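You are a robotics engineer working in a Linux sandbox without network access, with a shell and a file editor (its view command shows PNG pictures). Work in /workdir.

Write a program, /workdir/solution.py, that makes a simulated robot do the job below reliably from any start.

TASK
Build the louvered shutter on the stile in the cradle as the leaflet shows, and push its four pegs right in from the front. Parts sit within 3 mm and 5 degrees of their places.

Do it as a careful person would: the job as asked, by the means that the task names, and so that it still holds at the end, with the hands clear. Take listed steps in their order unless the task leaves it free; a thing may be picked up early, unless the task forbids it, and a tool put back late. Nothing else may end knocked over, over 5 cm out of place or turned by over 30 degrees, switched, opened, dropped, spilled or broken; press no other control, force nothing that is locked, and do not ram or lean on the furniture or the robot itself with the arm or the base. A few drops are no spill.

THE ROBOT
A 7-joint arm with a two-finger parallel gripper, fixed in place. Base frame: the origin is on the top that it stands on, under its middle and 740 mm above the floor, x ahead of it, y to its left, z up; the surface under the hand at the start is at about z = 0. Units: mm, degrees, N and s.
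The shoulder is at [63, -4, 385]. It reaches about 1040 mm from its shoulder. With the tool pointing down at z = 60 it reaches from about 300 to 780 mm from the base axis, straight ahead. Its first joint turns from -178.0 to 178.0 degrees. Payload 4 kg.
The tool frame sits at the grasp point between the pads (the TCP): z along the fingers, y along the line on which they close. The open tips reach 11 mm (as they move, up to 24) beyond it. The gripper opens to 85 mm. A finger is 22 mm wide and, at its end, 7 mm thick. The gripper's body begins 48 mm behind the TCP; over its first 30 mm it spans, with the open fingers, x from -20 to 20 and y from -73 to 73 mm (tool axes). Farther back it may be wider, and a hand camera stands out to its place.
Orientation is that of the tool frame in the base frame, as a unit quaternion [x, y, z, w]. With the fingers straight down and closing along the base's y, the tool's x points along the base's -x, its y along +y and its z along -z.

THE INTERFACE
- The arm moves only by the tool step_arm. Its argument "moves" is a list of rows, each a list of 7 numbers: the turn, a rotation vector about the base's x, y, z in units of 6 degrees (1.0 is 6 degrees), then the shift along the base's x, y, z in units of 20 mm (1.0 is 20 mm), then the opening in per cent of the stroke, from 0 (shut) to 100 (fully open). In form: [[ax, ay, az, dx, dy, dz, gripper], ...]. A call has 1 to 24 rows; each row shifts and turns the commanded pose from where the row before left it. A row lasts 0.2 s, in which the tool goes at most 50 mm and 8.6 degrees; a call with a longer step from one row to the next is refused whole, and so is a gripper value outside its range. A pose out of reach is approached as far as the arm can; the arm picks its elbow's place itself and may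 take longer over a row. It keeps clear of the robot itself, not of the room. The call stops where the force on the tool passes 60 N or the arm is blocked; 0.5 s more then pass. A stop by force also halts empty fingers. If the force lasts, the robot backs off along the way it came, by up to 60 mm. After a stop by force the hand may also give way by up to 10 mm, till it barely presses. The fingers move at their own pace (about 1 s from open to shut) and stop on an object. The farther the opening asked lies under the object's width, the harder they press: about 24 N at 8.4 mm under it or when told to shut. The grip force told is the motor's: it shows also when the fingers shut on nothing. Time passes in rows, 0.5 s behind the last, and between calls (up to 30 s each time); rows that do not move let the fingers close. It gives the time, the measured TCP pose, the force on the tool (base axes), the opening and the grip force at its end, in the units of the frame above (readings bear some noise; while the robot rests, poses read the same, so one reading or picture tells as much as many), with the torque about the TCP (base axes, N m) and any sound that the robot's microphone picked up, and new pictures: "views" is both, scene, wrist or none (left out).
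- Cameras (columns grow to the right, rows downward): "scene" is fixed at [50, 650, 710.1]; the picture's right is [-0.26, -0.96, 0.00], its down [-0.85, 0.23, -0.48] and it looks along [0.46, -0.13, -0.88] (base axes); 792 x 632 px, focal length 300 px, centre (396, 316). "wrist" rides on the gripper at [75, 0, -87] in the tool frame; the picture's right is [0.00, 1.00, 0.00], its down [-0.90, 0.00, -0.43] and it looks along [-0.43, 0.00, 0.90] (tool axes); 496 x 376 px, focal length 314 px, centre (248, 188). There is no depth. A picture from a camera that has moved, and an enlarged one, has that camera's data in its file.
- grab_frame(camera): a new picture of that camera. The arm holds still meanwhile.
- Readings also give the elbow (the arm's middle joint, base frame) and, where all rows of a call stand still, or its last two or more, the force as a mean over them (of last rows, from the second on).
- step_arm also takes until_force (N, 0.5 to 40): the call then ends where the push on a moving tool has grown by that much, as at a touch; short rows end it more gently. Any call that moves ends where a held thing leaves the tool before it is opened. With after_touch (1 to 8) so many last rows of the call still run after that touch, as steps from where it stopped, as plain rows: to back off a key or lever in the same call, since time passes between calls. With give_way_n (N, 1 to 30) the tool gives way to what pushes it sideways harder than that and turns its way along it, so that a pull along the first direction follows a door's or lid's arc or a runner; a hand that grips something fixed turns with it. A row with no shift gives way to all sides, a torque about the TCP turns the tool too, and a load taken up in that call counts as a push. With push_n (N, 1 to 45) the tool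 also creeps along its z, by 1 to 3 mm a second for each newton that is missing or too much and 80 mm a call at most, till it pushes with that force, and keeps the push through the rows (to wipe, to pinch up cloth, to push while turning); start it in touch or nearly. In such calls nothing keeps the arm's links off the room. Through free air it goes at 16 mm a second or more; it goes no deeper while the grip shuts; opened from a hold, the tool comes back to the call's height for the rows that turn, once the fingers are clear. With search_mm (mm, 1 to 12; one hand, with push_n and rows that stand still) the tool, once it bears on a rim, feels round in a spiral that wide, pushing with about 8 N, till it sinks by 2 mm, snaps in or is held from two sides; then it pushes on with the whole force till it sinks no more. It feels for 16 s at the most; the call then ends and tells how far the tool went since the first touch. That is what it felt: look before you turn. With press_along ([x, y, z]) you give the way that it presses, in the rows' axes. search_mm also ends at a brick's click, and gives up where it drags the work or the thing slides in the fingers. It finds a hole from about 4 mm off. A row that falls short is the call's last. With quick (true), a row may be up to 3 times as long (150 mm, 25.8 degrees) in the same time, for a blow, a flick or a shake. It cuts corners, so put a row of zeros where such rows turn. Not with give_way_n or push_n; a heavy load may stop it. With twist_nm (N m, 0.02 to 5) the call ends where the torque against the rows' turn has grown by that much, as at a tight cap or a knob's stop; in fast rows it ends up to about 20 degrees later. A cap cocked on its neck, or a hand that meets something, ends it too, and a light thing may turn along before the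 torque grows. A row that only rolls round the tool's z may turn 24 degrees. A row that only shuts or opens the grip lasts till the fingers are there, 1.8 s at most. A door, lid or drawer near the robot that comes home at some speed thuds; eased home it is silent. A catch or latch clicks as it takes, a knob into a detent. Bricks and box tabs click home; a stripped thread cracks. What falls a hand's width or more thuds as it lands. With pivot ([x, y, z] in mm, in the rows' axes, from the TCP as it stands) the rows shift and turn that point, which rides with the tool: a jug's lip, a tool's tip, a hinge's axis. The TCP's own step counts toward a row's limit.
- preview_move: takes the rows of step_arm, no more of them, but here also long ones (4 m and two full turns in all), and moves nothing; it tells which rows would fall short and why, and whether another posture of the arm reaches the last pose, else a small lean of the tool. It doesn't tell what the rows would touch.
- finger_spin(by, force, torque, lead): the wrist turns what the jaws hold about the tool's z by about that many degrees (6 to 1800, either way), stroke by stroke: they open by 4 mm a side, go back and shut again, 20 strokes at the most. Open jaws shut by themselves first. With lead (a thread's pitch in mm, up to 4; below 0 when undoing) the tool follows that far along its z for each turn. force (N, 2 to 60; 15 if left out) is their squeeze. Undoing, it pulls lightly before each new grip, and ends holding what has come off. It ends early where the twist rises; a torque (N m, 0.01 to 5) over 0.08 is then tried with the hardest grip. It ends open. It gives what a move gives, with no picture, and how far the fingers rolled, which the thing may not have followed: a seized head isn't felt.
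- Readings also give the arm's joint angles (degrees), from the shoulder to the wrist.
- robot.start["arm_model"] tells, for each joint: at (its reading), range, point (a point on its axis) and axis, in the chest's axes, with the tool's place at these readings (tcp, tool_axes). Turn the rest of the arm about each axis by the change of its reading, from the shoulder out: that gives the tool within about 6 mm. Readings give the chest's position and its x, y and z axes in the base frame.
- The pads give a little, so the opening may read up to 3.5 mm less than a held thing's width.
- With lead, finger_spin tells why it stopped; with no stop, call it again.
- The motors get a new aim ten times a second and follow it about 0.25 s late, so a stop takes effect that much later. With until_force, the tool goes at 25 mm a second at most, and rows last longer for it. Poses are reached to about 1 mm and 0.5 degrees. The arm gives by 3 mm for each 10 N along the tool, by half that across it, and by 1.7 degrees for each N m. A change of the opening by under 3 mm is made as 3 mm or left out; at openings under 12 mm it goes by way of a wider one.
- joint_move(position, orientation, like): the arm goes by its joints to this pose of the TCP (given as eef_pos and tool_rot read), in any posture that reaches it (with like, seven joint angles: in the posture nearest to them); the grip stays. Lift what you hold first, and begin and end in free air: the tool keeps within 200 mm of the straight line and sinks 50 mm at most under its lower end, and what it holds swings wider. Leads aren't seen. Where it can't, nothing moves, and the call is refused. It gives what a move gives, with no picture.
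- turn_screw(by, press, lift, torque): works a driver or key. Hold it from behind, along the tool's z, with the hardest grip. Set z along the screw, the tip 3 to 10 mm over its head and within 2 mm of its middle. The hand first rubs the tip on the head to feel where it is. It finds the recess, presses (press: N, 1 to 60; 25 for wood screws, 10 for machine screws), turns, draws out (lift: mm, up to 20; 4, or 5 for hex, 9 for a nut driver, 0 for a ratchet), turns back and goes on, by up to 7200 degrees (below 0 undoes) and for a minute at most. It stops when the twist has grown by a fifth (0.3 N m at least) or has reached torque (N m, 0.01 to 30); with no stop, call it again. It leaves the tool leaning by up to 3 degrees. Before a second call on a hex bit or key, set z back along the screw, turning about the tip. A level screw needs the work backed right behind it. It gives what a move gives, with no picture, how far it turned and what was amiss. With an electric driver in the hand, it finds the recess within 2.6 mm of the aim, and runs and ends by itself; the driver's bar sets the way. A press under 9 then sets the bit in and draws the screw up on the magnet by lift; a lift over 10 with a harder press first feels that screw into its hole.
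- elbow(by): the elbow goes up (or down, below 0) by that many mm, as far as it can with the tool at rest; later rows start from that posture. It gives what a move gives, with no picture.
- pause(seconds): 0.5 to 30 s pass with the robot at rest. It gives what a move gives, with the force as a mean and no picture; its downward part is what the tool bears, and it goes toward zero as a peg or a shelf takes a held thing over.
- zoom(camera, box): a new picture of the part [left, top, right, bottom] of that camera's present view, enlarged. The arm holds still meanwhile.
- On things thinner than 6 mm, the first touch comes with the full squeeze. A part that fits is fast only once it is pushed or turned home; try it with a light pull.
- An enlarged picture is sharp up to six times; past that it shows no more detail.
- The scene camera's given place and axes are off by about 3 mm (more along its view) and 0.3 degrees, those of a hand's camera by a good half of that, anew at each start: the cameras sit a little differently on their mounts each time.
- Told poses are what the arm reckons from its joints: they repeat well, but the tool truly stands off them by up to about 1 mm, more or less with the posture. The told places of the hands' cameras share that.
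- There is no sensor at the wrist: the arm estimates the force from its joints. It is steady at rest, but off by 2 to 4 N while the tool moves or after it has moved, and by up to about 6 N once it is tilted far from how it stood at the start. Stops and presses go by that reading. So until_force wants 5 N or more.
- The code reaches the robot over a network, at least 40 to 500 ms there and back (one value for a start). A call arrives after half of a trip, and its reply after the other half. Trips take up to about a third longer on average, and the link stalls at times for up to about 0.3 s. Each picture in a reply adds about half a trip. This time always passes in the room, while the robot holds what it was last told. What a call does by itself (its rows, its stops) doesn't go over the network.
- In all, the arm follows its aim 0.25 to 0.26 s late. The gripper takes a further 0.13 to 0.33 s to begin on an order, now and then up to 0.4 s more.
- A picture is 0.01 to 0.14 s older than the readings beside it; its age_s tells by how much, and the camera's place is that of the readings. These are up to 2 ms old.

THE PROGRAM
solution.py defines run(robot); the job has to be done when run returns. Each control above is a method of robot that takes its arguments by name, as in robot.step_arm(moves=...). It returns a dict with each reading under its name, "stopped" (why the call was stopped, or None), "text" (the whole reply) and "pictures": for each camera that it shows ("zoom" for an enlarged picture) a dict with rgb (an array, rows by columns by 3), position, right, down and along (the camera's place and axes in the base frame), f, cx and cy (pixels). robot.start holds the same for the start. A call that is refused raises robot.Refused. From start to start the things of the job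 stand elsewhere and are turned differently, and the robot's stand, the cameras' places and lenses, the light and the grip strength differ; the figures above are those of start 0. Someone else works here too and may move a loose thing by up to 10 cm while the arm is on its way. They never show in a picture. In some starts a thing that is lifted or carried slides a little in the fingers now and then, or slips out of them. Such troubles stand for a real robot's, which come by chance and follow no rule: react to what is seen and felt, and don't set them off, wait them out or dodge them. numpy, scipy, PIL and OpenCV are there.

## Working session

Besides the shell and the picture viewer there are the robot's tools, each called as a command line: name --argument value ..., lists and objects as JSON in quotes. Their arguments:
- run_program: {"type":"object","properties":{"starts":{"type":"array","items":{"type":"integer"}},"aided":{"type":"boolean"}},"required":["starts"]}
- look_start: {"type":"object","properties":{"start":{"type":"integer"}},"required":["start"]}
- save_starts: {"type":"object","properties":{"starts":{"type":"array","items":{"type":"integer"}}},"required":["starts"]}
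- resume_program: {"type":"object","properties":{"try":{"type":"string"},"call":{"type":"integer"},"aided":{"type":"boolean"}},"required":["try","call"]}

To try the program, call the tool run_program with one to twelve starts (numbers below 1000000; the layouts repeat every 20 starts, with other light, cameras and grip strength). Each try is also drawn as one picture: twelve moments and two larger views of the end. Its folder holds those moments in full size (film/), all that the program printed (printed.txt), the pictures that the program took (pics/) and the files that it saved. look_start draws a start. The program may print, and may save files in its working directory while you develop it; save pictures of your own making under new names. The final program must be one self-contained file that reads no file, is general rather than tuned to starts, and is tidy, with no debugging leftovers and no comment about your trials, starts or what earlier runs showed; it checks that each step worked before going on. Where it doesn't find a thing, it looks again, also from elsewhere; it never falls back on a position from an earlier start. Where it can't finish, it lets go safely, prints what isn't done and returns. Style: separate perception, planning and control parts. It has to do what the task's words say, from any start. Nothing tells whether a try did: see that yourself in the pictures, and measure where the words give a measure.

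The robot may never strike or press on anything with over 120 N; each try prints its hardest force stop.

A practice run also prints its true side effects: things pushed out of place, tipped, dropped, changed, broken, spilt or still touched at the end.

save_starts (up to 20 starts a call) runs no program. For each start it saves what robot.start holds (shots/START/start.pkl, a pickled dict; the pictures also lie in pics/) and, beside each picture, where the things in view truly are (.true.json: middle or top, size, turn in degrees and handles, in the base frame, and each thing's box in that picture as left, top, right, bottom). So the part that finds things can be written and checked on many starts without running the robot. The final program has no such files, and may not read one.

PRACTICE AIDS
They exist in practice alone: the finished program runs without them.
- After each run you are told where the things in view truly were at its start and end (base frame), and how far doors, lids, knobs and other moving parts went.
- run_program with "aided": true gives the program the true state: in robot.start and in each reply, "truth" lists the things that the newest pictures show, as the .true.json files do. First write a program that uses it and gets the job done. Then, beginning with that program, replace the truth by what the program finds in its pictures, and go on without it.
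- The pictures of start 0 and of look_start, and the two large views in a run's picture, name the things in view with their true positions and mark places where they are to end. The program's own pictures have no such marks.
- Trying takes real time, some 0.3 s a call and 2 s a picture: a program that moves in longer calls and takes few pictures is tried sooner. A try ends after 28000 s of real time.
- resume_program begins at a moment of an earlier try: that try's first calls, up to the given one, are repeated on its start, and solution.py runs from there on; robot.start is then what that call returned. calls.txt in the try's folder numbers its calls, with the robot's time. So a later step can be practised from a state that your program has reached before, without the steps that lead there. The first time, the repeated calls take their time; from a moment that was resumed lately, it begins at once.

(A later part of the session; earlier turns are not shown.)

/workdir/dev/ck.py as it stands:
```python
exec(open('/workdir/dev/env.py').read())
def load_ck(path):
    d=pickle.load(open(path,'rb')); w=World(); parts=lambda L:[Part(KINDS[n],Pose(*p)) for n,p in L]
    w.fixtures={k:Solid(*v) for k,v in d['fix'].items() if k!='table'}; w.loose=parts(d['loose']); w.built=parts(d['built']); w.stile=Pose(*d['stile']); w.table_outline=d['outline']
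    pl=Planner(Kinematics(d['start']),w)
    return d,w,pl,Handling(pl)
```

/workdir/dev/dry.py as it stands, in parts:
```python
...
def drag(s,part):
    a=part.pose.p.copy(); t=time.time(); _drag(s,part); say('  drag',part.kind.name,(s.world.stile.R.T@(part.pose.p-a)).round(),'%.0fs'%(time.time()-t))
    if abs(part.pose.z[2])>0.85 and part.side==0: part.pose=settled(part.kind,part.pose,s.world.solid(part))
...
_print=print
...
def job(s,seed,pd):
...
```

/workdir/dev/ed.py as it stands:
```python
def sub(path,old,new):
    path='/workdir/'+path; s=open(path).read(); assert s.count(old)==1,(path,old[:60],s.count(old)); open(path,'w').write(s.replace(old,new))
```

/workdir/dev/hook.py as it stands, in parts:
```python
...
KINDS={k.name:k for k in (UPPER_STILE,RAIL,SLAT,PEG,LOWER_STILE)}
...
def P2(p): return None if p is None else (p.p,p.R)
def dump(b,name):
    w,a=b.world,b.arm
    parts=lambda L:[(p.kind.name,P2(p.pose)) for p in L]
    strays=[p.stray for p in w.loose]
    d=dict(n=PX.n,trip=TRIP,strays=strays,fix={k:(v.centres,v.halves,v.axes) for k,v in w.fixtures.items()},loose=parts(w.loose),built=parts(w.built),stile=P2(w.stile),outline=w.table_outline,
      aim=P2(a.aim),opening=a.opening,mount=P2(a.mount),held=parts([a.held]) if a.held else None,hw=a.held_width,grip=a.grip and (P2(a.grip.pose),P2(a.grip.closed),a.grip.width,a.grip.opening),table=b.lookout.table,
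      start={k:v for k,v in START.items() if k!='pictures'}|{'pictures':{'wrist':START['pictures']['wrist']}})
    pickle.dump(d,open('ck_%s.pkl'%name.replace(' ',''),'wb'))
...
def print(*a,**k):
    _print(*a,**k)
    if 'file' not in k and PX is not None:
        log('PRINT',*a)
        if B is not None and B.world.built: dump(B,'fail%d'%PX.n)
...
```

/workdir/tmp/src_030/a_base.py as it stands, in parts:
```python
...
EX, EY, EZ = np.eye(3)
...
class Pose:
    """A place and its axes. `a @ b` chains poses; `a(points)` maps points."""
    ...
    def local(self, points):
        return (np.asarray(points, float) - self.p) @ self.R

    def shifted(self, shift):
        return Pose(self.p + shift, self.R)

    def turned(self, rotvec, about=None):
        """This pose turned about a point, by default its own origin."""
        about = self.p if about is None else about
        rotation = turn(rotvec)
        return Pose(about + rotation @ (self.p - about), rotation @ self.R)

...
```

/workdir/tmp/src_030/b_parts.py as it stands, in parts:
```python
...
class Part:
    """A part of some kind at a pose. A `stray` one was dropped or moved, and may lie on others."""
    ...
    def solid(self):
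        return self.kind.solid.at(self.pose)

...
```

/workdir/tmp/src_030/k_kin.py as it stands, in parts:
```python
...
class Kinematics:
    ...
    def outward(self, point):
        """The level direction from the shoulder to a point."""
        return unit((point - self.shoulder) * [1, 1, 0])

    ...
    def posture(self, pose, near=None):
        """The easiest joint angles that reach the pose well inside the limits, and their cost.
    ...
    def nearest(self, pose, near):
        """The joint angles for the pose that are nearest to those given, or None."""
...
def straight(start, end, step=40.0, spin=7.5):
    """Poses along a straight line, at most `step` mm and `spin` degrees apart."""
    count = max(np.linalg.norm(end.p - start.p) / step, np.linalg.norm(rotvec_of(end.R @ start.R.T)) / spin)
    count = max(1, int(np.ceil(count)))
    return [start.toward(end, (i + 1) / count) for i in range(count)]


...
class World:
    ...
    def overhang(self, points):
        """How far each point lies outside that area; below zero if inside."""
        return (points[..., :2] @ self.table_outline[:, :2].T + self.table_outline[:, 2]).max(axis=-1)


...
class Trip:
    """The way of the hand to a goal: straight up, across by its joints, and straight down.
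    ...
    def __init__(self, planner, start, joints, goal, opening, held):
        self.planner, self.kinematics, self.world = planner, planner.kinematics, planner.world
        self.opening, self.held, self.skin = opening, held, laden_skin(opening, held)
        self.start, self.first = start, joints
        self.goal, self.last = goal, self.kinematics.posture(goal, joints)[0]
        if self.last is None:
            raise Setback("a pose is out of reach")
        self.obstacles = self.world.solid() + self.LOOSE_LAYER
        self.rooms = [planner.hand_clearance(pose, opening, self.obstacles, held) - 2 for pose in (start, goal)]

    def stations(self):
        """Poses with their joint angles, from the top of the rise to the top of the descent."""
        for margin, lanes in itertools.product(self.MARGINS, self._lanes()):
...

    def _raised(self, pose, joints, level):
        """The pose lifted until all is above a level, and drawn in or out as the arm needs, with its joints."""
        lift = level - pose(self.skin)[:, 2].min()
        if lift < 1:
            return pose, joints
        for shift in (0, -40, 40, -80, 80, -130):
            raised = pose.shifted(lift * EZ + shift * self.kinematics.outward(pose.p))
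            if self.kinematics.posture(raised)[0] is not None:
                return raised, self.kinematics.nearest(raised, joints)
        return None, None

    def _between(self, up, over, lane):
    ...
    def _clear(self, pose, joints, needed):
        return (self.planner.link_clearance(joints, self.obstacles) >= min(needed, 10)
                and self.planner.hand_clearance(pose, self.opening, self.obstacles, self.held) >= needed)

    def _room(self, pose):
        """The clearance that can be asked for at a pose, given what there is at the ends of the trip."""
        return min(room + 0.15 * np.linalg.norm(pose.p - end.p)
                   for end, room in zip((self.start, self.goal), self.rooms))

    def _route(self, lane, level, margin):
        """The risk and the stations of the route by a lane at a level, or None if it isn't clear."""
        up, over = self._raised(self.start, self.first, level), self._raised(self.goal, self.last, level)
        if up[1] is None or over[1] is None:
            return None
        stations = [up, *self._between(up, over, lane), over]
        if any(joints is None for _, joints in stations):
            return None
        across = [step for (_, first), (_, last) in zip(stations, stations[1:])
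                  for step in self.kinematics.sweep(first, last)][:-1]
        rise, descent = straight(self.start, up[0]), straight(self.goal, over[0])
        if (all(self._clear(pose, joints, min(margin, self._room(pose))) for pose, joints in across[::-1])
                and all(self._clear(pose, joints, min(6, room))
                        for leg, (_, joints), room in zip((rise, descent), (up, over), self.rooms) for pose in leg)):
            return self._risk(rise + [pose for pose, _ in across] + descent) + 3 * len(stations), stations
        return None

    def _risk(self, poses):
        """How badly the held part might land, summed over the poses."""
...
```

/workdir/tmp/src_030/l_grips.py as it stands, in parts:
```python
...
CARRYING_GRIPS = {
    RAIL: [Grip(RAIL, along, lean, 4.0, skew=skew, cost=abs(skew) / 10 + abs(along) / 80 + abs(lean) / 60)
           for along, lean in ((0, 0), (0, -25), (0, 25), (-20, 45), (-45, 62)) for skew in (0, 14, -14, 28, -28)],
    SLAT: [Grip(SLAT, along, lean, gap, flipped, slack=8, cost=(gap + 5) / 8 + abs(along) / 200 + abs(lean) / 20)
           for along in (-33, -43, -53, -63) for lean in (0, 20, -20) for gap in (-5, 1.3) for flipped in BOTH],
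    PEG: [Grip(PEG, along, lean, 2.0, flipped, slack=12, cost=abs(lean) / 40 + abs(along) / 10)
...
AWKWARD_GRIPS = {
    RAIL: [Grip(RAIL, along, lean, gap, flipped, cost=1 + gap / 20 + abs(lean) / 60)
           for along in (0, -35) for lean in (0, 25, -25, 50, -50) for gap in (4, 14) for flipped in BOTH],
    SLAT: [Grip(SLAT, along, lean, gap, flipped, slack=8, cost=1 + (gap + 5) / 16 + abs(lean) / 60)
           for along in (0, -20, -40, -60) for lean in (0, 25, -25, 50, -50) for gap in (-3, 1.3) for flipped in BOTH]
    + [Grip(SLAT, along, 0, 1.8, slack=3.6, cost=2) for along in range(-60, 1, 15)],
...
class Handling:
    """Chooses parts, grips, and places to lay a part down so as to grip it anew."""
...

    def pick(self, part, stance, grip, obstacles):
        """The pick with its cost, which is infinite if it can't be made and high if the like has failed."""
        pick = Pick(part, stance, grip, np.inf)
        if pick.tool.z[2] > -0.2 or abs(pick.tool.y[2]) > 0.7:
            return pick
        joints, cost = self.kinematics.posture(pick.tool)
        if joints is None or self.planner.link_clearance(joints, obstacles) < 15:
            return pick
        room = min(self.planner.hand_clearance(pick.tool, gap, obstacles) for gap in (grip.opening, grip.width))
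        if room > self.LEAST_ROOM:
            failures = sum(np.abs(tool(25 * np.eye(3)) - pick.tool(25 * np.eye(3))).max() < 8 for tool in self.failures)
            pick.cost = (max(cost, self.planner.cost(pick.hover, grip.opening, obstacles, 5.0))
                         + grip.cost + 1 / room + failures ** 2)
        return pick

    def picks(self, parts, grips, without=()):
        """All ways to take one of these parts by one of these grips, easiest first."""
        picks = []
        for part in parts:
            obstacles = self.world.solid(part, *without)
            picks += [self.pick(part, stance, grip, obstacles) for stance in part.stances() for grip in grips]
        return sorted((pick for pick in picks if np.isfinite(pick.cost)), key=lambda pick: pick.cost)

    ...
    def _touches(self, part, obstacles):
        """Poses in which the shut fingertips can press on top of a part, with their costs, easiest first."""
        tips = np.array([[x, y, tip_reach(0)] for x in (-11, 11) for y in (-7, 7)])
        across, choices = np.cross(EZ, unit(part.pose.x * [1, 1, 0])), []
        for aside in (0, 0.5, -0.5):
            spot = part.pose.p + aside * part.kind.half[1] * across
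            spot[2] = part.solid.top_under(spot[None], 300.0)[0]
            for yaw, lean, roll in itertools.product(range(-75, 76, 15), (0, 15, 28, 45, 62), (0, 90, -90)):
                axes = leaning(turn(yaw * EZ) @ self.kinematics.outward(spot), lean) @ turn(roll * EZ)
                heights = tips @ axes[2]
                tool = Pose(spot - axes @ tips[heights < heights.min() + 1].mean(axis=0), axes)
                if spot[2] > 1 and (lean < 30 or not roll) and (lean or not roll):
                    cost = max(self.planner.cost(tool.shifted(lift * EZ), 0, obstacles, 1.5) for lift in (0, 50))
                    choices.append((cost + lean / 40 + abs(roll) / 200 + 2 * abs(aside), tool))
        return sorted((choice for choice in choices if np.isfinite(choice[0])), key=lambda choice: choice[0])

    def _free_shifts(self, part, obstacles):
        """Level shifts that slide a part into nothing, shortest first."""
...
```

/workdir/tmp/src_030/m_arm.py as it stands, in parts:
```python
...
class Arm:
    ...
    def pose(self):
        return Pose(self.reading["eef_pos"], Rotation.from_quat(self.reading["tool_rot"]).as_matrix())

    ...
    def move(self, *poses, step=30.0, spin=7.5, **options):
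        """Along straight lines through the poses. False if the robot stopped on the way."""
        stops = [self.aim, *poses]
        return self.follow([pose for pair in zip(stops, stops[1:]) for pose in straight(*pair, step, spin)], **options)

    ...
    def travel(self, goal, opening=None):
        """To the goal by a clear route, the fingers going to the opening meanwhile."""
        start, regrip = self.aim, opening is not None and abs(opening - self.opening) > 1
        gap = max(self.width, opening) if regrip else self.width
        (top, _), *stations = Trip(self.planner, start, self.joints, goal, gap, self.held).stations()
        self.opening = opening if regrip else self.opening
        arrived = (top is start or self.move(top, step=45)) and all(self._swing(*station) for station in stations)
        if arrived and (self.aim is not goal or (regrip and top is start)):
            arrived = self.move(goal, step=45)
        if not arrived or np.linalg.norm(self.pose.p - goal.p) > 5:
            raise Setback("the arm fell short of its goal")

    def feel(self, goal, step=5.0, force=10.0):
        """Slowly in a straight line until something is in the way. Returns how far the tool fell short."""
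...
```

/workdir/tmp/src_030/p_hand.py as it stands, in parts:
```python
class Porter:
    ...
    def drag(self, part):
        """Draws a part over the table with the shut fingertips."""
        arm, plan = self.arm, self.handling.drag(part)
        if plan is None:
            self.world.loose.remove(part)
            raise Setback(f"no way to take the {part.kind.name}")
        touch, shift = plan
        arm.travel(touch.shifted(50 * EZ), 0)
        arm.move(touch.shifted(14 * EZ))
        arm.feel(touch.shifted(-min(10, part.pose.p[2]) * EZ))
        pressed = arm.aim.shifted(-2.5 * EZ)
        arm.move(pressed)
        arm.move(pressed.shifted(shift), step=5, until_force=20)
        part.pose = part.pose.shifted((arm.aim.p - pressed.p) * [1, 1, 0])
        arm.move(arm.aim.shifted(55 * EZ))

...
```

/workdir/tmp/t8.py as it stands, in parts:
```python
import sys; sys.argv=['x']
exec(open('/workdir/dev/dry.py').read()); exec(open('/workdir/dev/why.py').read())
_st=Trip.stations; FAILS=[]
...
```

```bash
cd /workdir && cat dev/ed.py && cat > /tmp/e1.py <<'E'
exec(open('/workdir/dev/ed.py').read())
sub('src/k_kin.py','''    def _raised(self, pose, joints, level):
        """The pose lifted until all is above a level, and drawn in or out as the arm needs, with its joints."""
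        lift = level - pose(self.skin)[:, 2].min()
        if lift < 1:
            return pose, joints
        for shift in (0, -40, 40, -80, 80, -130):
            raised = pose.shifted(lift * EZ + shift * self.kinematics.outward(pose.p))
            if self.kinematics.posture(raised)[0] is not None:
                return raised, self.kinematics.nearest(raised, joints)
        return None, None
''','''    def _raised(self, pose, joints, room, level):
        """A pose above a level, with its joints, to which a clear line leads up from an end of the trip; or None.

        It lies in, out or aside, and leans outward, as the arm's reach and the things nearby demand.
        """
        if level - pose(self.skin)[:, 2].min() < 1:
            return pose, joints
        out = self.kinematics.outward(pose.p)
        across = np.cross(out, EZ)
        for lean, aside, shift in itertools.product((0, 20), (0, 70, -70), (0, -40, 40, -80, 80, -130)):
            raised = pose.turned(lean * across).shifted(shift * out + aside * across)
            raised = raised.shifted((level - raised(self.skin)[:, 2].min()) * EZ)
            if self.kinematics.posture(raised)[0] is not None:
                top = self.kinematics.nearest(raised, joints)
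                if top is not None and all(self._clear(step, top, min(6, room)) for step in straight(pose, raised)):
                    return raised, top
        return None
''')
sub('src/k_kin.py','''        up, over = self._raised(self.start, self.first, level), self._raised(self.goal, self.last, level)
        if up[1] is None or over[1] is None:
            return None
''','''        if level not in self.tops:
            ends = zip((self.start, self.goal), (self.first, self.last), self.rooms)
            self.tops[level] = [self._raised(*end, level) for end in ends]
        up, over = self.tops[level]
        if up is None or over is None:
            return None
''')
sub('src/k_kin.py','''        rise, descent = straight(self.start, up[0]), straight(self.goal, over[0])
        if (all(self._clear(pose, joints, min(margin, self._room(pose))) for pose, joints in across[::-1])
                and all(self._clear(pose, joints, min(6, room))
                        for leg, (_, joints), room in zip((rise, descent), (up, over), self.rooms) for pose in leg)):
            return self._risk(rise + [pose for pose, _ in across] + descent) + 3 * len(stations), stations
        return None
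''','''        if not all(self._clear(pose, joints, min(margin, self._room(pose))) for pose, joints in across[::-1]):
            return None
        poses = straight(self.start, up[0]) + [pose for pose, _ in across] + straight(self.goal, over[0])
        return self._risk(poses) + 3 * len(stations), stations
''')
sub('src/k_kin.py','''for pose in (start, goal)]

    def stations''','''for pose in (start, goal)]
        self.tops = {}

    def stations''')
sub('src/l_grips.py','''    def pick(self, part, stance, grip, obstacles):
        """The pick with its cost, which is infinite if it can't be made and high if the like has failed."""
''','''    def penalty(self, tool):
        """The added cost of a tool pose at which taking or touching a part has failed before."""
        marks = 25 * np.eye(3)
        count = sum(np.abs(failure(marks) - tool(marks)).max() < 8 for failure in self.failures)
        return count ** 2 if count < 3 else np.inf

    def pick(self, part, stance, grip, obstacles):
        """The pick with its cost, which is infinite if it can't be made."""
''')
sub('src/l_grips.py','''            failures = sum(np.abs(tool(25 * np.eye(3)) - pick.tool(25 * np.eye(3))).max() < 8 for tool in self.failures)
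''','')
sub('src/l_grips.py','1 / room + failures ** 2)','1 / room + self.penalty(pick.tool))')
sub('src/l_grips.py','choices.append((cost + lean / 40 + abs(roll) / 200 + 2 * abs(aside), tool))','choices.append((cost + lean / 40 + abs(roll) / 200 + 2 * abs(aside) + self.penalty(tool), tool))')
sub('src/p_hand.py','''        touch, shift = plan
''','''        touch, shift = plan
        self.handling.failures.append(touch)
''')
E
python3 /tmp/e1.py && cat > dev/t32.py <<'E'
exec(open('/workdir/dev/ck.py').read()); _print=print
for f in sys.argv[1:]:
    d,w,pl,h=load_ck(f)
    a,q,g,o=d['trip']; held=Part(KINDS[d['held'][0]],Pose(*d['held'][1])) if d['held'] else None
    t0=time.time(); t=Trip(pl,Pose(*a),q,Pose(*g),o,held)
    print('goal',t.goal.p.round(),t.goal.z.round(2),t.last.round(),'aim',Pose(*d['aim']).p.round())
    for p,j in t.stations(): print(p.p.round(),p.z.round(2),j.round())
    print('%.2fs'%(time.time()-t0))
E
OMP_NUM_THREADS=1 python3 dev/t32.py runs/030_start32/ck_fail759.pkl runs/030_start32/ck_fail783.pkl runs/030_start33/ck_fail485.pkl; sed -n '480,490p' runs/030_start33/calls.txt | cut -c1-330
```

```text
def sub(path,old,new):
    path='/workdir/'+path; s=open(path).read(); assert s.count(old)==1,(path,old[:60],s.count(old)); open(path,'w').write(s.replace(old,new))
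goal [339. 595.  74.] [ 0.03 -0.26 -0.97] [68. 83.  0. 18.  7. 92. 28.] aim [323. 187. 253.]
[323. 187. 256.] [ 0. -0. -1.] [ 35.  14.   0. 122.   0.  44.  55.]
[371. 414. 275.] [-0.03 -0.13 -0.99] [55. 39.  0. 74.  3. 73. 39.]
[259. 588. 258.] [ 0.03 -0.26 -0.97] [ 74.  65.   0.  27.   6. 102.  23.]
0.23s
goal [339. 595.  74.] [ 0.03 -0.26 -0.97] [68. 83.  0. 18.  7. 92. 28.] aim [385. 330. 452.]
[385. 330. 452.] [ 0.24  0.24 -0.94] [47.  6.  2. 95. -0. 59.  0.]
[356. 631. 170.] [ 0.18  0.05 -0.98] [69. 61.  0. 51.  9. 62. 23.]
0.09s
goal [313. 734.  74.] [ 0.17  0.19 -0.97] [ 74.  76.   0.  34.   8.  56. -29.] aim [313. 734.  74.]
[386. 432. 107.] [-0.34  0.   -0.94] [ 45.  60.   0.  68. -15.  67. -37.]
[313. 734. 107.] [ 0.17  0.19 -0.97] [ 74.  74.   0.  34.   8.  59. -29.]
0.04s
480 881.1 s step_arm
481 883.6 s step_arm
482 884.6 s step_arm
483 887.1 s step_arm
484 889.5 s joint_move
485 890.3 s step_arm
486 891.2 s step_arm
487 894.1 s joint_move
488 896.9 s joint_move
489 898.3 s step_arm
490 898.4 s grab_frame
```

```bash
cd /workdir && cat > /tmp/e2.py <<'E'
exec(open('/workdir/dev/ed.py').read())
sub('src/m_arm.py','''            arrived = self.move(goal, step=45)
        if not arrived or np.linalg.norm(self.pose.p - goal.p) > 5:
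''','''            arrived = self.move(goal, step=45)
        if arrived and np.linalg.norm(self.pose.p - goal.p) > 3:
            arrived = self.move(goal)
        if not arrived or np.linalg.norm(self.pose.p - goal.p) > 5:
''')
E
python3 /tmp/e2.py; export OMP_NUM_THREADS=1; (timeout 3000 python3 dev/dry.py 0.2 11 $(seq 0 19) > tmp/dry_a.txt 2>&1 &) ; (timeout 3000 python3 dev/dry.py 0.2 12 $(seq 0 19) > tmp/dry_b.txt 2>&1 &) ; sed -n '/===== upper stile/,/===== peg 1/p' runs/030_start34/log.txt | cut -c1-170 | grep -v "opening"; sleep 500; grep -h LAYOUT tmp/dry_?.txt
```

```text
[417 877] ===== upper stile
[425 904] fit lying upper stile [0.28 0.27 0.  ] rv [0.   0.   0.06] sup 0.97 end 0.93 n 383
[426 907] feel -0.3 err [ 0.1  0.3 -0.1] F [-2.9 -0.8  0.4] T [0.07, -0.3, 0.15]
[430 914] fit held upper stile [0.   0.62 0.3 ] rv [-0.33 -0.86 -0.14] sup 0.92 end 1.00 n 54
[430 914] fit built rail [-0.04  0.78 -0.29] rv [-0.  0.  0.] sup 0.93 end 0.96 n 83
[432 918] fit held upper stile [ 0.   -0.05  0.33] rv [0.03 0.48 0.12] sup 1.00 end 1.00 n 57
[432 918] fit built rail [ 0.04  0.78 -0.2 ] rv [ 0.05 -0.   -0.  ] sup 0.88 end 0.90 n 107
[441 939] STOP stopped in row 3: the force on the tool changed by as much as was asked; the commanded pose now lies on the row's line, as far along as the tool got F [-3.
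[442 940] STOP stopped in row 3: the force on the tool changed by as much as was asked; the commanded pose now lies on the row's line, as far along as the tool got F [-3.
[442 940] feel 34.1 err [-3.3  0.4 34.3] F [-3.2  2.1 -0.6] T [-0.17, -0.11, 0.33]
[442 940] lower_stile 32.1
[445 944] STOP stopped in row 3: the force on the tool changed by as much as was asked; the commanded pose now lies on the row's line, as far along as the tool got F [-4.
[445 944] feel 34.3 err [-5.   1.9 34.3] F [-4.5  2.3 -0.6] T [0.09, -0.21, 0.38]
[445 944] lower_stile 32.3
[448 947] STOP stopped in row 3: the force on the tool changed by as much as was asked; the commanded pose now lies on the row's line, as far along as the tool got F [-3.
[448 947] feel 34.6 err [-5.8  2.6 35.2] F [-3.5  2.  -3.8] T [0.3, -0.05, 0.48]
[448 947] lower_stile 32.5
[451 951] STOP stopped in row 3: the force on the tool changed by as much as was asked; the commanded pose now lies on the row's line, as far along as the tool got F [-5.
[451 951] feel 34.3 err [-6.1  0.5 35.2] F [-5.   0.3 -3.7] T [0.12, 0.01, 0.46]
[451 951] lower_stile 32.3
[454 955] STOP stopped in row 3: the force on the tool changed by as much as was asked; the commanded pose now lies on the row's line, as far along as the tool got F [-5.
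[454 955] feel 34.3 err [-5.1  1.7 34.9] F [-5.   1.4 -3.8] T [0.17, -0.3, 0.59]
[454 955] lower_stile 32.3
[457 959] STOP stopped in row 3: the force on the tool changed by as much as was asked; the commanded pose now lies on the row's line, as far along as the tool got F [-4.
[458 960] STOP stopped in row 4: the force on the tool changed by as much as was asked; the commanded pose now lies on the row's line, as far along as the tool got F [-4.
[459 962] STOP stopped in row 3: the force on the tool changed by as much as was asked; the commanded pose now lies on the row's line, as far along as the tool got F [-5.
[459 962] feel 29.6 err [-9.4 -1.  29.8] F [-5.5  0.1 -2.3] T [0.18, -0.08, 0.5]
[459 962] lower_stile 27.5
[462 966] STOP stopped in row 3: the force on the tool changed by as much as was asked; the commanded pose now lies on the row's line, as far along as the tool got F [-4.
[463 967] STOP stopped in row 3: the force on the tool changed by as much as was asked; the commanded pose now lies on the row's line, as far along as the tool got F [-2.
[463 967] feel 30.0 err [-8.4  0.2 28.9] F [-2.9  2.4  0. ] T [0.09, -0.03, 0.65]
[463 967] lower_stile 28.0
[464 968] PRINT upper stile: the upper stile does not go on
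[468 978] fit held upper stile [-0.    0.35 -6.49] rv [-0.2   3.95  0.07] sup 0.98 end 1.00 n 58
[470 982] feel 0.6 err [0.6 0.3 0.6] F [-1.2  0.  -2.4] T [0.16, -0.03, 0.08]
[481 1006] fit lying upper stile [0.03 0.27 0.  ] rv [0.   0.   0.13] sup 1.00 end 1.00 n 279
[482 1009] feel 0.6 err [ 1.  -0.3  0.4] F [-1.9 -0.9 -0.7] T [-0.06, -0.22, 0.22]
[489 1023] fit held upper stile [ 0.    1.15 -0.  ] rv [-0.66  0.05 -0.  ] sup 1.00 end 1.00 n 39
[489 1023] fit built rail [-0.35  0.66 -0.68] rv [-0.02  0.   -0.  ] sup 0.87 end 0.97 n 98
[491 1027] fit held upper stile [-0.   -0.19  0.04] rv [ 0.11 -0.26 -0.06] sup 1.00 end 1.00 n 39
[491 1027] fit built rail [-0.08  0.02 -0.56] rv [-0.01 -0.   -0.  ] sup 0.88 end 0.96 n 127
[500 1049] feel 2.1 err [0.  0.5 2.5] F [-3.2 -0.3  1.6] T [-0.28, -0.08, 0.14]
[500 1049] lower_stile 0.1
[503 1053] ===== peg 1
LAYOUT 0 FAILED slat 2 13s 254
LAYOUT 1 OK 32s 595
LAYOUT 2 OK 31s 550
LAYOUT 3 OK 33s 629
LAYOUT 4 OK 41s 677
LAYOUT 5 OK 39s 593
LAYOUT 6 OK 32s 530
LAYOUT 7 OK 30s 524
LAYOUT 8 OK 30s 499
LAYOUT 9 OK 30s 513
LAYOUT 10 OK 35s 670
LAYOUT 11 OK 37s 577
LAYOUT 12 FAILED slat 4 16s 288
LAYOUT 13 OK 45s 757
LAYOUT 14 OK 41s 645
LAYOUT 0 OK 34s 590
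LAYOUT 1 OK 42s 733
LAYOUT 2 FAILED slat 8 32s 408
LAYOUT 3 OK 46s 783
LAYOUT 4 OK 84s 1094
LAYOUT 5 FAILED rail 2 25s 344
LAYOUT 6 OK 30s 485
LAYOUT 7 OK 37s 593
LAYOUT 8 OK 37s 597
LAYOUT 9 OK 36s 629
LAYOUT 10 OK 26s 523
LAYOUT 11 OK 30s 552
LAYOUT 12 OK 37s 683
```

```bash
cd /workdir && sleep 240; grep -h LAYOUT tmp/dry_?.txt | grep -c OK; for f in tmp/dry_a.txt tmp/dry_b.txt; do awk '/^LAYOUT/{p=($3=="FAILED")} p' $f | cut -c1-170 | awk '/^LAYOUT/{if(buf)print buf; print; buf=""; next} /^ = /{buf=$0; next} {buf=buf"\n"$0} END{print buf}'; done
```

```text
34
LAYOUT 0 FAILED slat 2 13s 254
 = slat 2
  drop slat side 0 at [-232. -162.  -19.] x [0.4  0.91 0.06] z1.00 r427
 * slat 2: the slat slipped out of the fingers
  take slat p[-67   0  18] z[ 0.3  0.  -0.9] c2.1
  drop slat side 0 at [-214. -174.  -17.] x [0.69 0.72 0.07] z1.00 r437
 * slat 2: the slat slipped out of the fingers
  take slat p[-33   0  22] z[ 0.  0. -1.] c2.3
  drop slat side 0 at [-333. -150.  -26.] x [0.81 0.58 0.08] z0.99 r431
 * slat 2: the slat slipped out of the fingers
  take slat p[-43   0  22] z[ 0.  0. -1.] c1.7
  drop slat side 0 at [-355.  -84.    3.] x [ 0.86  0.52 -0.  ] z1.00 r376
 * slat 2: the slat slipped out of the fingers
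  take slat p[-64   0  10] z[ 0.9  0.  -0.4] c1.8
  drop slat side 0 at [-181. -113.  -15.] x [0.94 0.34 0.  ] z1.00 r377
 * slat 2: the slat slipped out of the fingers
  take slat p[-47   0  18] z[ 0.3  0.  -0.9] c2.5
  drop slat side 0 at [-199.  -83.  -16.] x [0.82 0.58 0.04] z0.99 r347
 * slat 2: the slat slipped out of the fingers
  take slat p[-47   0  18] z[ 0.3  0.  -0.9] c1.8
  drop slat side 0 at [-342.  -68.   -4.] x [ 0.93  0.01 -0.36] z0.93 r358
 * slat 2: the slat slipped out of the fingers
LAYOUT 12 FAILED slat 4 16s 288
 = slat 4
  drop slat side 0 at [-184. -158.  -15.] x [ 0.45  0.89 -0.  ] z1.00 r506
 * slat 4: the slat slipped out of the fingers
  take slat p[-33   0  22] z[ 0.  0. -1.] c1.9
  drop slat side 0 at [-423. -194.   -7.] x [0.74 0.58 0.34] z0.94 r514
 * slat 4: the slat slipped out of the fingers
  take slat p[-33   0  16] z[ 0.  0. -1.] c0.5
  drop slat side 0 at [-203. -159.  -16.] x [0.71 0.7  0.06] z1.00 r500
 * slat 4: the slat slipped out of the fingers
  take slat p[-43   0  22] z[ 0.  0. -1.] c1.8
  drop slat side 0 at [-318. -134.   -9.] x [ 0.87  0.46 -0.16] z0.99 r452
 * slat 4: the slat slipped out of the fingers
  take slat p[-64   0  10] z[ 0.9  0.  -0.4] c1.3
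  drop slat side 0 at [-335. -178.  -27.] x [ 0.93  0.38 -0.  ] z0.94 r494
 * slat 4: the slat slipped out of the fingers
 * slat 4: no way to take the slat
LAYOUT 15 FAILED slat 6 19s 280
 = slat 6
  drop slat side 0 at [-348. -187.  -25.] x [ 0.99  0.17 -0.  ] z0.89 r412
 * slat 6: the slat slipped out of the fingers
 * slat 6: no way to take the slat
LAYOUT 17 FAILED slat 4 19s 222
 = slat 4
  drop slat side 0 at [-344. -154.  -27.] x [ 0.94 -0.35  0.  ] z0.94 r440
 * slat 4: the slat slipped out of the fingers
 * slat 4: no way to take the slat
LAYOUT 2 FAILED slat 8 32s 408
 = slat 8
  drop slat side 0 at [-271. -100.  -27.] x [1.   0.01 0.  ] z0.94 r415
 * slat 8: the slat slipped out of the fingers
  drag slat [-40. -69.  -0.] 2s
  take slat p[-43   0  22] z[ 0.  0. -1.] c2.4
  drop slat side 0 at [-333. -206.  -25.] x [ 0.96 -0.27  0.  ] z0.90 r526
 * slat 8: the slat slipped out of the fingers
 * slat 8: no way to take the slat
LAYOUT 5 FAILED rail 2 25s 344
 = rail 2
  drop rail side 1 at [323. -22. -13.] x [ 0.31  0.95 -0.  ] z0.00 r628
 * rail 2: the rail slipped out of the fingers
  take rail p[ 0 33  0] z[ 0. -1.  0.] c0.3
  turned to 3
  take rail p[ 0 33  0] z[ 0. -1.  0.] c0.0
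  turned to 3
  take rail p[ 0 33  0] z[ 0. -1.  0.] c0.0
  drop rail side 1 at [396. -38. -13.] x [ 0.99 -0.11 -0.  ] z0.00 r702
 * rail 2: the rail slipped out of the fingers
  take rail p[  0 -33   0] z[ 0.  1. -0.] c0.1
  turned to 1
  take rail p[  0 -33   0] z[ 0.  1. -0.] c0.0
  turned to 1
  take rail p[  0 -33   0] z[ 0.  1. -0.] c0.0
  turned to 1
  take rail p[  0 -33   0] z[ 0.  1. -0.] c0.0
  turned to 1
  take rail p[  0 -33   0] z[ 0.  1. -0.] c0.0
  drop rail side 1 at [346. -61. -13.] x [ 0.21 -0.98 -0.  ] z0.00 r665
 * rail 2: the rail slipped out of the fingers
  take rail p[  0 -33   0] z[ 0.  1. -0.] c0.2
  turned to 1
  take rail p[  0 -33   0] z[ 0.  1. -0.] c0.0
  turned to 1
  take rail p[  0 -33   0] z[ 0.  1. -0.] c0.0
  turned to 1
  take rail p[  0 -33   0] z[ 0.  1. -0.] c0.0
  turned to 1
  take rail p[  0 -33   0] z[ 0.  1. -0.] c0.0
  turned to 1
  take rail p[  0 -33   0] z[ 0.  1. -0.] c0.0
  turned to 1
  take rail p[  0 -33   0] z[ 0.  1. -0.] c0.0
  turned to 1
  take rail p[  0 -33   0] z[ 0.  1. -0.] c0.0
  turned to 1
 * rail 2: the rail lies badly
  take rail p[  0 -33   0] z[ 0.  1. -0.] c0.0
  drop rail side 0 at [336. -64. -21.] x [ 1.   -0.09 -0.  ] z1.00 r657
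 * rail 2: the rail slipped out of the fingers
  take rail p[-44   0  11] z[ 0.8  0.  -0.6] c2.0
  drop rail side 1 at [321. -50. -13.] x [ 0.98 -0.21 -0.  ] z0.00 r638
 * rail 2: the rail slipped out of the fingers
  take rail p[  0 -33   0] z[ 0.  1. -0.] c0.1
  drop rail side 0 at [313. -58. -21.] x [ 0.98 -0.21 -0.  ] z1.00 r634
 * rail 2: the rail slipped out of the fingers
```

```bash
cd /workdir && cat > dev/dfail.py <<'E'
# usage: dfail.py seed layout : runs the dry job and pickles the world at the first "no way"
import sys; ARGS=sys.argv[1:]; sys.argv=['x']
exec(open('/workdir/dev/dry.py').read())
_hd=Handling.drag
def hd(s,part):
    r=_hd(s,part)
    if r is None:
        w=s.world; P2=lambda p:(p.p,p.R); parts=lambda L:[(p.kind.name,P2(p.pose)) for p in L]
        pickle.dump(dict(fix={k:(v.centres,v.halves,v.axes) for k,v in w.fixtures.items()},loose=parts(w.loose),built=parts(w.built),stile=P2(w.stile),outline=w.table_outline,start=R.start,idx=w.loose.index(part)),open('/workdir/tmp/noway_%s_%s.pkl'%tuple(ARGS[:2]),'wb')); raise SystemExit
    return r
Handling.drag=hd
_print(job(int(ARGS[1]),int(ARGS[0]),0.2))
E
export OMP_NUM_THREADS=1; (python3 dev/dfail.py 11 12; python3 dev/dfail.py 11 15 ) & (python3 dev/dfail.py 11 17; python3 dev/dfail.py 12 2); wait; ls tmp/noway*; cat > dev/t33.py <<'E'
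exec(open('/workdir/dev/ck.py').read())
for f in sorted(glob.glob('/workdir/tmp/noway_*.pkl')):
    d,w,pl,h=load_ck(f); part=w.loose[d['idx']]; ob=w.solid(part)
    print(f,'at',w.stile.local(part.pose.p).round(),(w.stile.R.T@part.pose.R).round(2).T.tolist(),'overhang',w.overhang(part.pose(part.kind.skin)).max().round())
    print(' near',[(p.kind.name,w.stile.local(p.pose.p).round().tolist()) for p in w.loose if p is not part and np.linalg.norm(p.pose.p-part.pose.p)<260])
    T=h._touches(part,ob); S=h._free_shifts(part,ob); print(' touches',len(T),'shifts',len(S),[(w.stile.R.T@s).round().tolist()[:2] for s in S[:12]])
    for nm,G in (('carry',CARRYING_GRIPS),('awk',AWKWARD_GRIPS)): print(' ',nm,len(h.picks([part],G[part.kind])))
    print(' drag',h.drag(part) is not None)
E
python3 dev/t33.py; grep -n "class Part" -A45 src/b_parts.py; grep -n "def settled" -A32 src/*.py
```

```text
tmp/noway_11_12.pkl
tmp/noway_11_15.pkl
tmp/noway_11_17.pkl
tmp/noway_12_2.pkl
/workdir/tmp/noway_11_12.pkl at [-335. -178.  -27.] [[0.93, 0.38, -0.0], [-0.36, 0.87, -0.35], [-0.13, 0.32, 0.94]] overhang 32.0
 near [('upper stile', [-465.0, 1.0, -18.0]), ('slat', [-181.0, -148.0, -21.0])]
 touches 187 shifts 0 []
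  carry 0
  awk 0
 drag False
/workdir/tmp/noway_11_15.pkl at [-348. -187.  -25.] [[0.99, 0.17, -0.0], [-0.15, 0.88, -0.45], [-0.07, 0.44, 0.89]] overhang 38.0
 near [('upper stile', [-464.0, 35.0, -18.0])]
 touches 190 shifts 0 []
  carry 0
  awk 0
 drag False
/workdir/tmp/noway_11_17.pkl at [-344. -154.  -27.] [[0.94, -0.35, 0.0], [0.33, 0.88, -0.35], [0.12, 0.33, 0.94]] overhang 35.0
 near [('upper stile', [-367.0, 87.0, -18.0])]
 touches 254 shifts 0 []
  carry 0
  awk 0
 drag False
/workdir/tmp/noway_12_2.pkl at [-333. -206.  -25.] [[0.96, -0.27, 0.0], [0.24, 0.86, 0.44], [-0.12, -0.43, 0.9]] overhang 46.0
 near []
 touches 262 shifts 0 []
  carry 0
  awk 0
 drag False
166:class Part:
167-    """A part of some kind at a pose. A `stray` one was dropped or moved, and may lie on others."""
168-
169-    def __init__(self, kind, pose, stray=False):
170-        self.kind, self.pose, self.stray = kind, pose, stray
171-
172-    @property
173-    def solid(self):
174-        return self.kind.solid.at(self.pose)
175-
176-    @property
177-    def side(self):
178-        """The number of quarter turns about the part's length that brings its z nearest to straight up."""
179-        return int(np.argmax([(self.pose @ quarter_turns(count)).z[2] for count in range(4)]))
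180-
181-    def stances(self):
182-        """The poses that describe this part equally well, with the same side up."""
183-        return [self.pose, self.pose.reversed()] if self.kind.pattern.reversible else [self.pose]
184-
185-    def lies_like(self, pose, slack):
186-        """Whether both ends of the part are that near to where they would be at the pose."""
187-        probes = np.array([[1, 1, 0], [-1, -1, 0]]) * [self.kind.length / 2, self.kind.half[1], 0]
188-        return any(np.abs(stance(probes) - pose(probes)).max() < slack for stance in self.stances())
189-
190-
191-def on_table(kind, pose):
192-    """The pose moved up or down until the part touches the table."""
193-    return pose.shifted(-pose(kind.skin)[:, 2].min() * EZ)
194-
195-
196-def settled(kind, pose, ground):
197-    """The pose in which a part rests on the ground's solids when laid at this place and bearing."""
198-    level = Pose(pose.p * [1, 1, 0], turn(bearing(pose.x) * EZ))
199-    points = kind.underside
200-    inset = points - np.clip(points, -3.0, 3.0)
201-    lifts = ground.near(level.p, 220).top_under(level(inset), 70.0) - points[:, 2]
202-    planes = ConvexHull(np.vstack([np.column_stack([points[:, :2], lifts]), -100 * EZ])).equations
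203-    planes = planes[planes[:, 2] > 0.01]
204-    heights = -planes[:, 3] / planes[:, 2]
205-    best = np.argmin(heights - 0.1 * planes[:, 2])
206-    return level @ Pose(heights[best] * EZ, axes_from(planes[best, :3], np.cross(planes[best, :3], EX)))
207-
208-
src/b_parts.py:196:def settled(kind, pose, ground):
src/b_parts.py-197-    """The pose in which a part rests on the ground's solids when laid at this place and bearing."""
src/b_parts.py-198-    level = Pose(pose.p * [1, 1, 0], turn(bearing(pose.x) * EZ))
src/b_parts.py-199-    points = kind.underside
src/b_parts.py-200-    inset = points - np.clip(points, -3.0, 3.0)
src/b_parts.py-201-    lifts = ground.near(level.p, 220).top_under(level(inset), 70.0) - points[:, 2]
src/b_parts.py-202-    planes = ConvexHull(np.vstack([np.column_stack([points[:, :2], lifts]), -100 * EZ])).equations
src/b_parts.py-203-    planes = planes[planes[:, 2] > 0.01]
src/b_parts.py-204-    heights = -planes[:, 3] / planes[:, 2]
src/b_parts.py-205-    best = np.argmin(heights - 0.1 * planes[:, 2])
src/b_parts.py-206-    return level @ Pose(heights[best] * EZ, axes_from(planes[best, :3], np.cross(planes[best, :3], EX)))
src/b_parts.py-207-
src/b_parts.py-208-
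```

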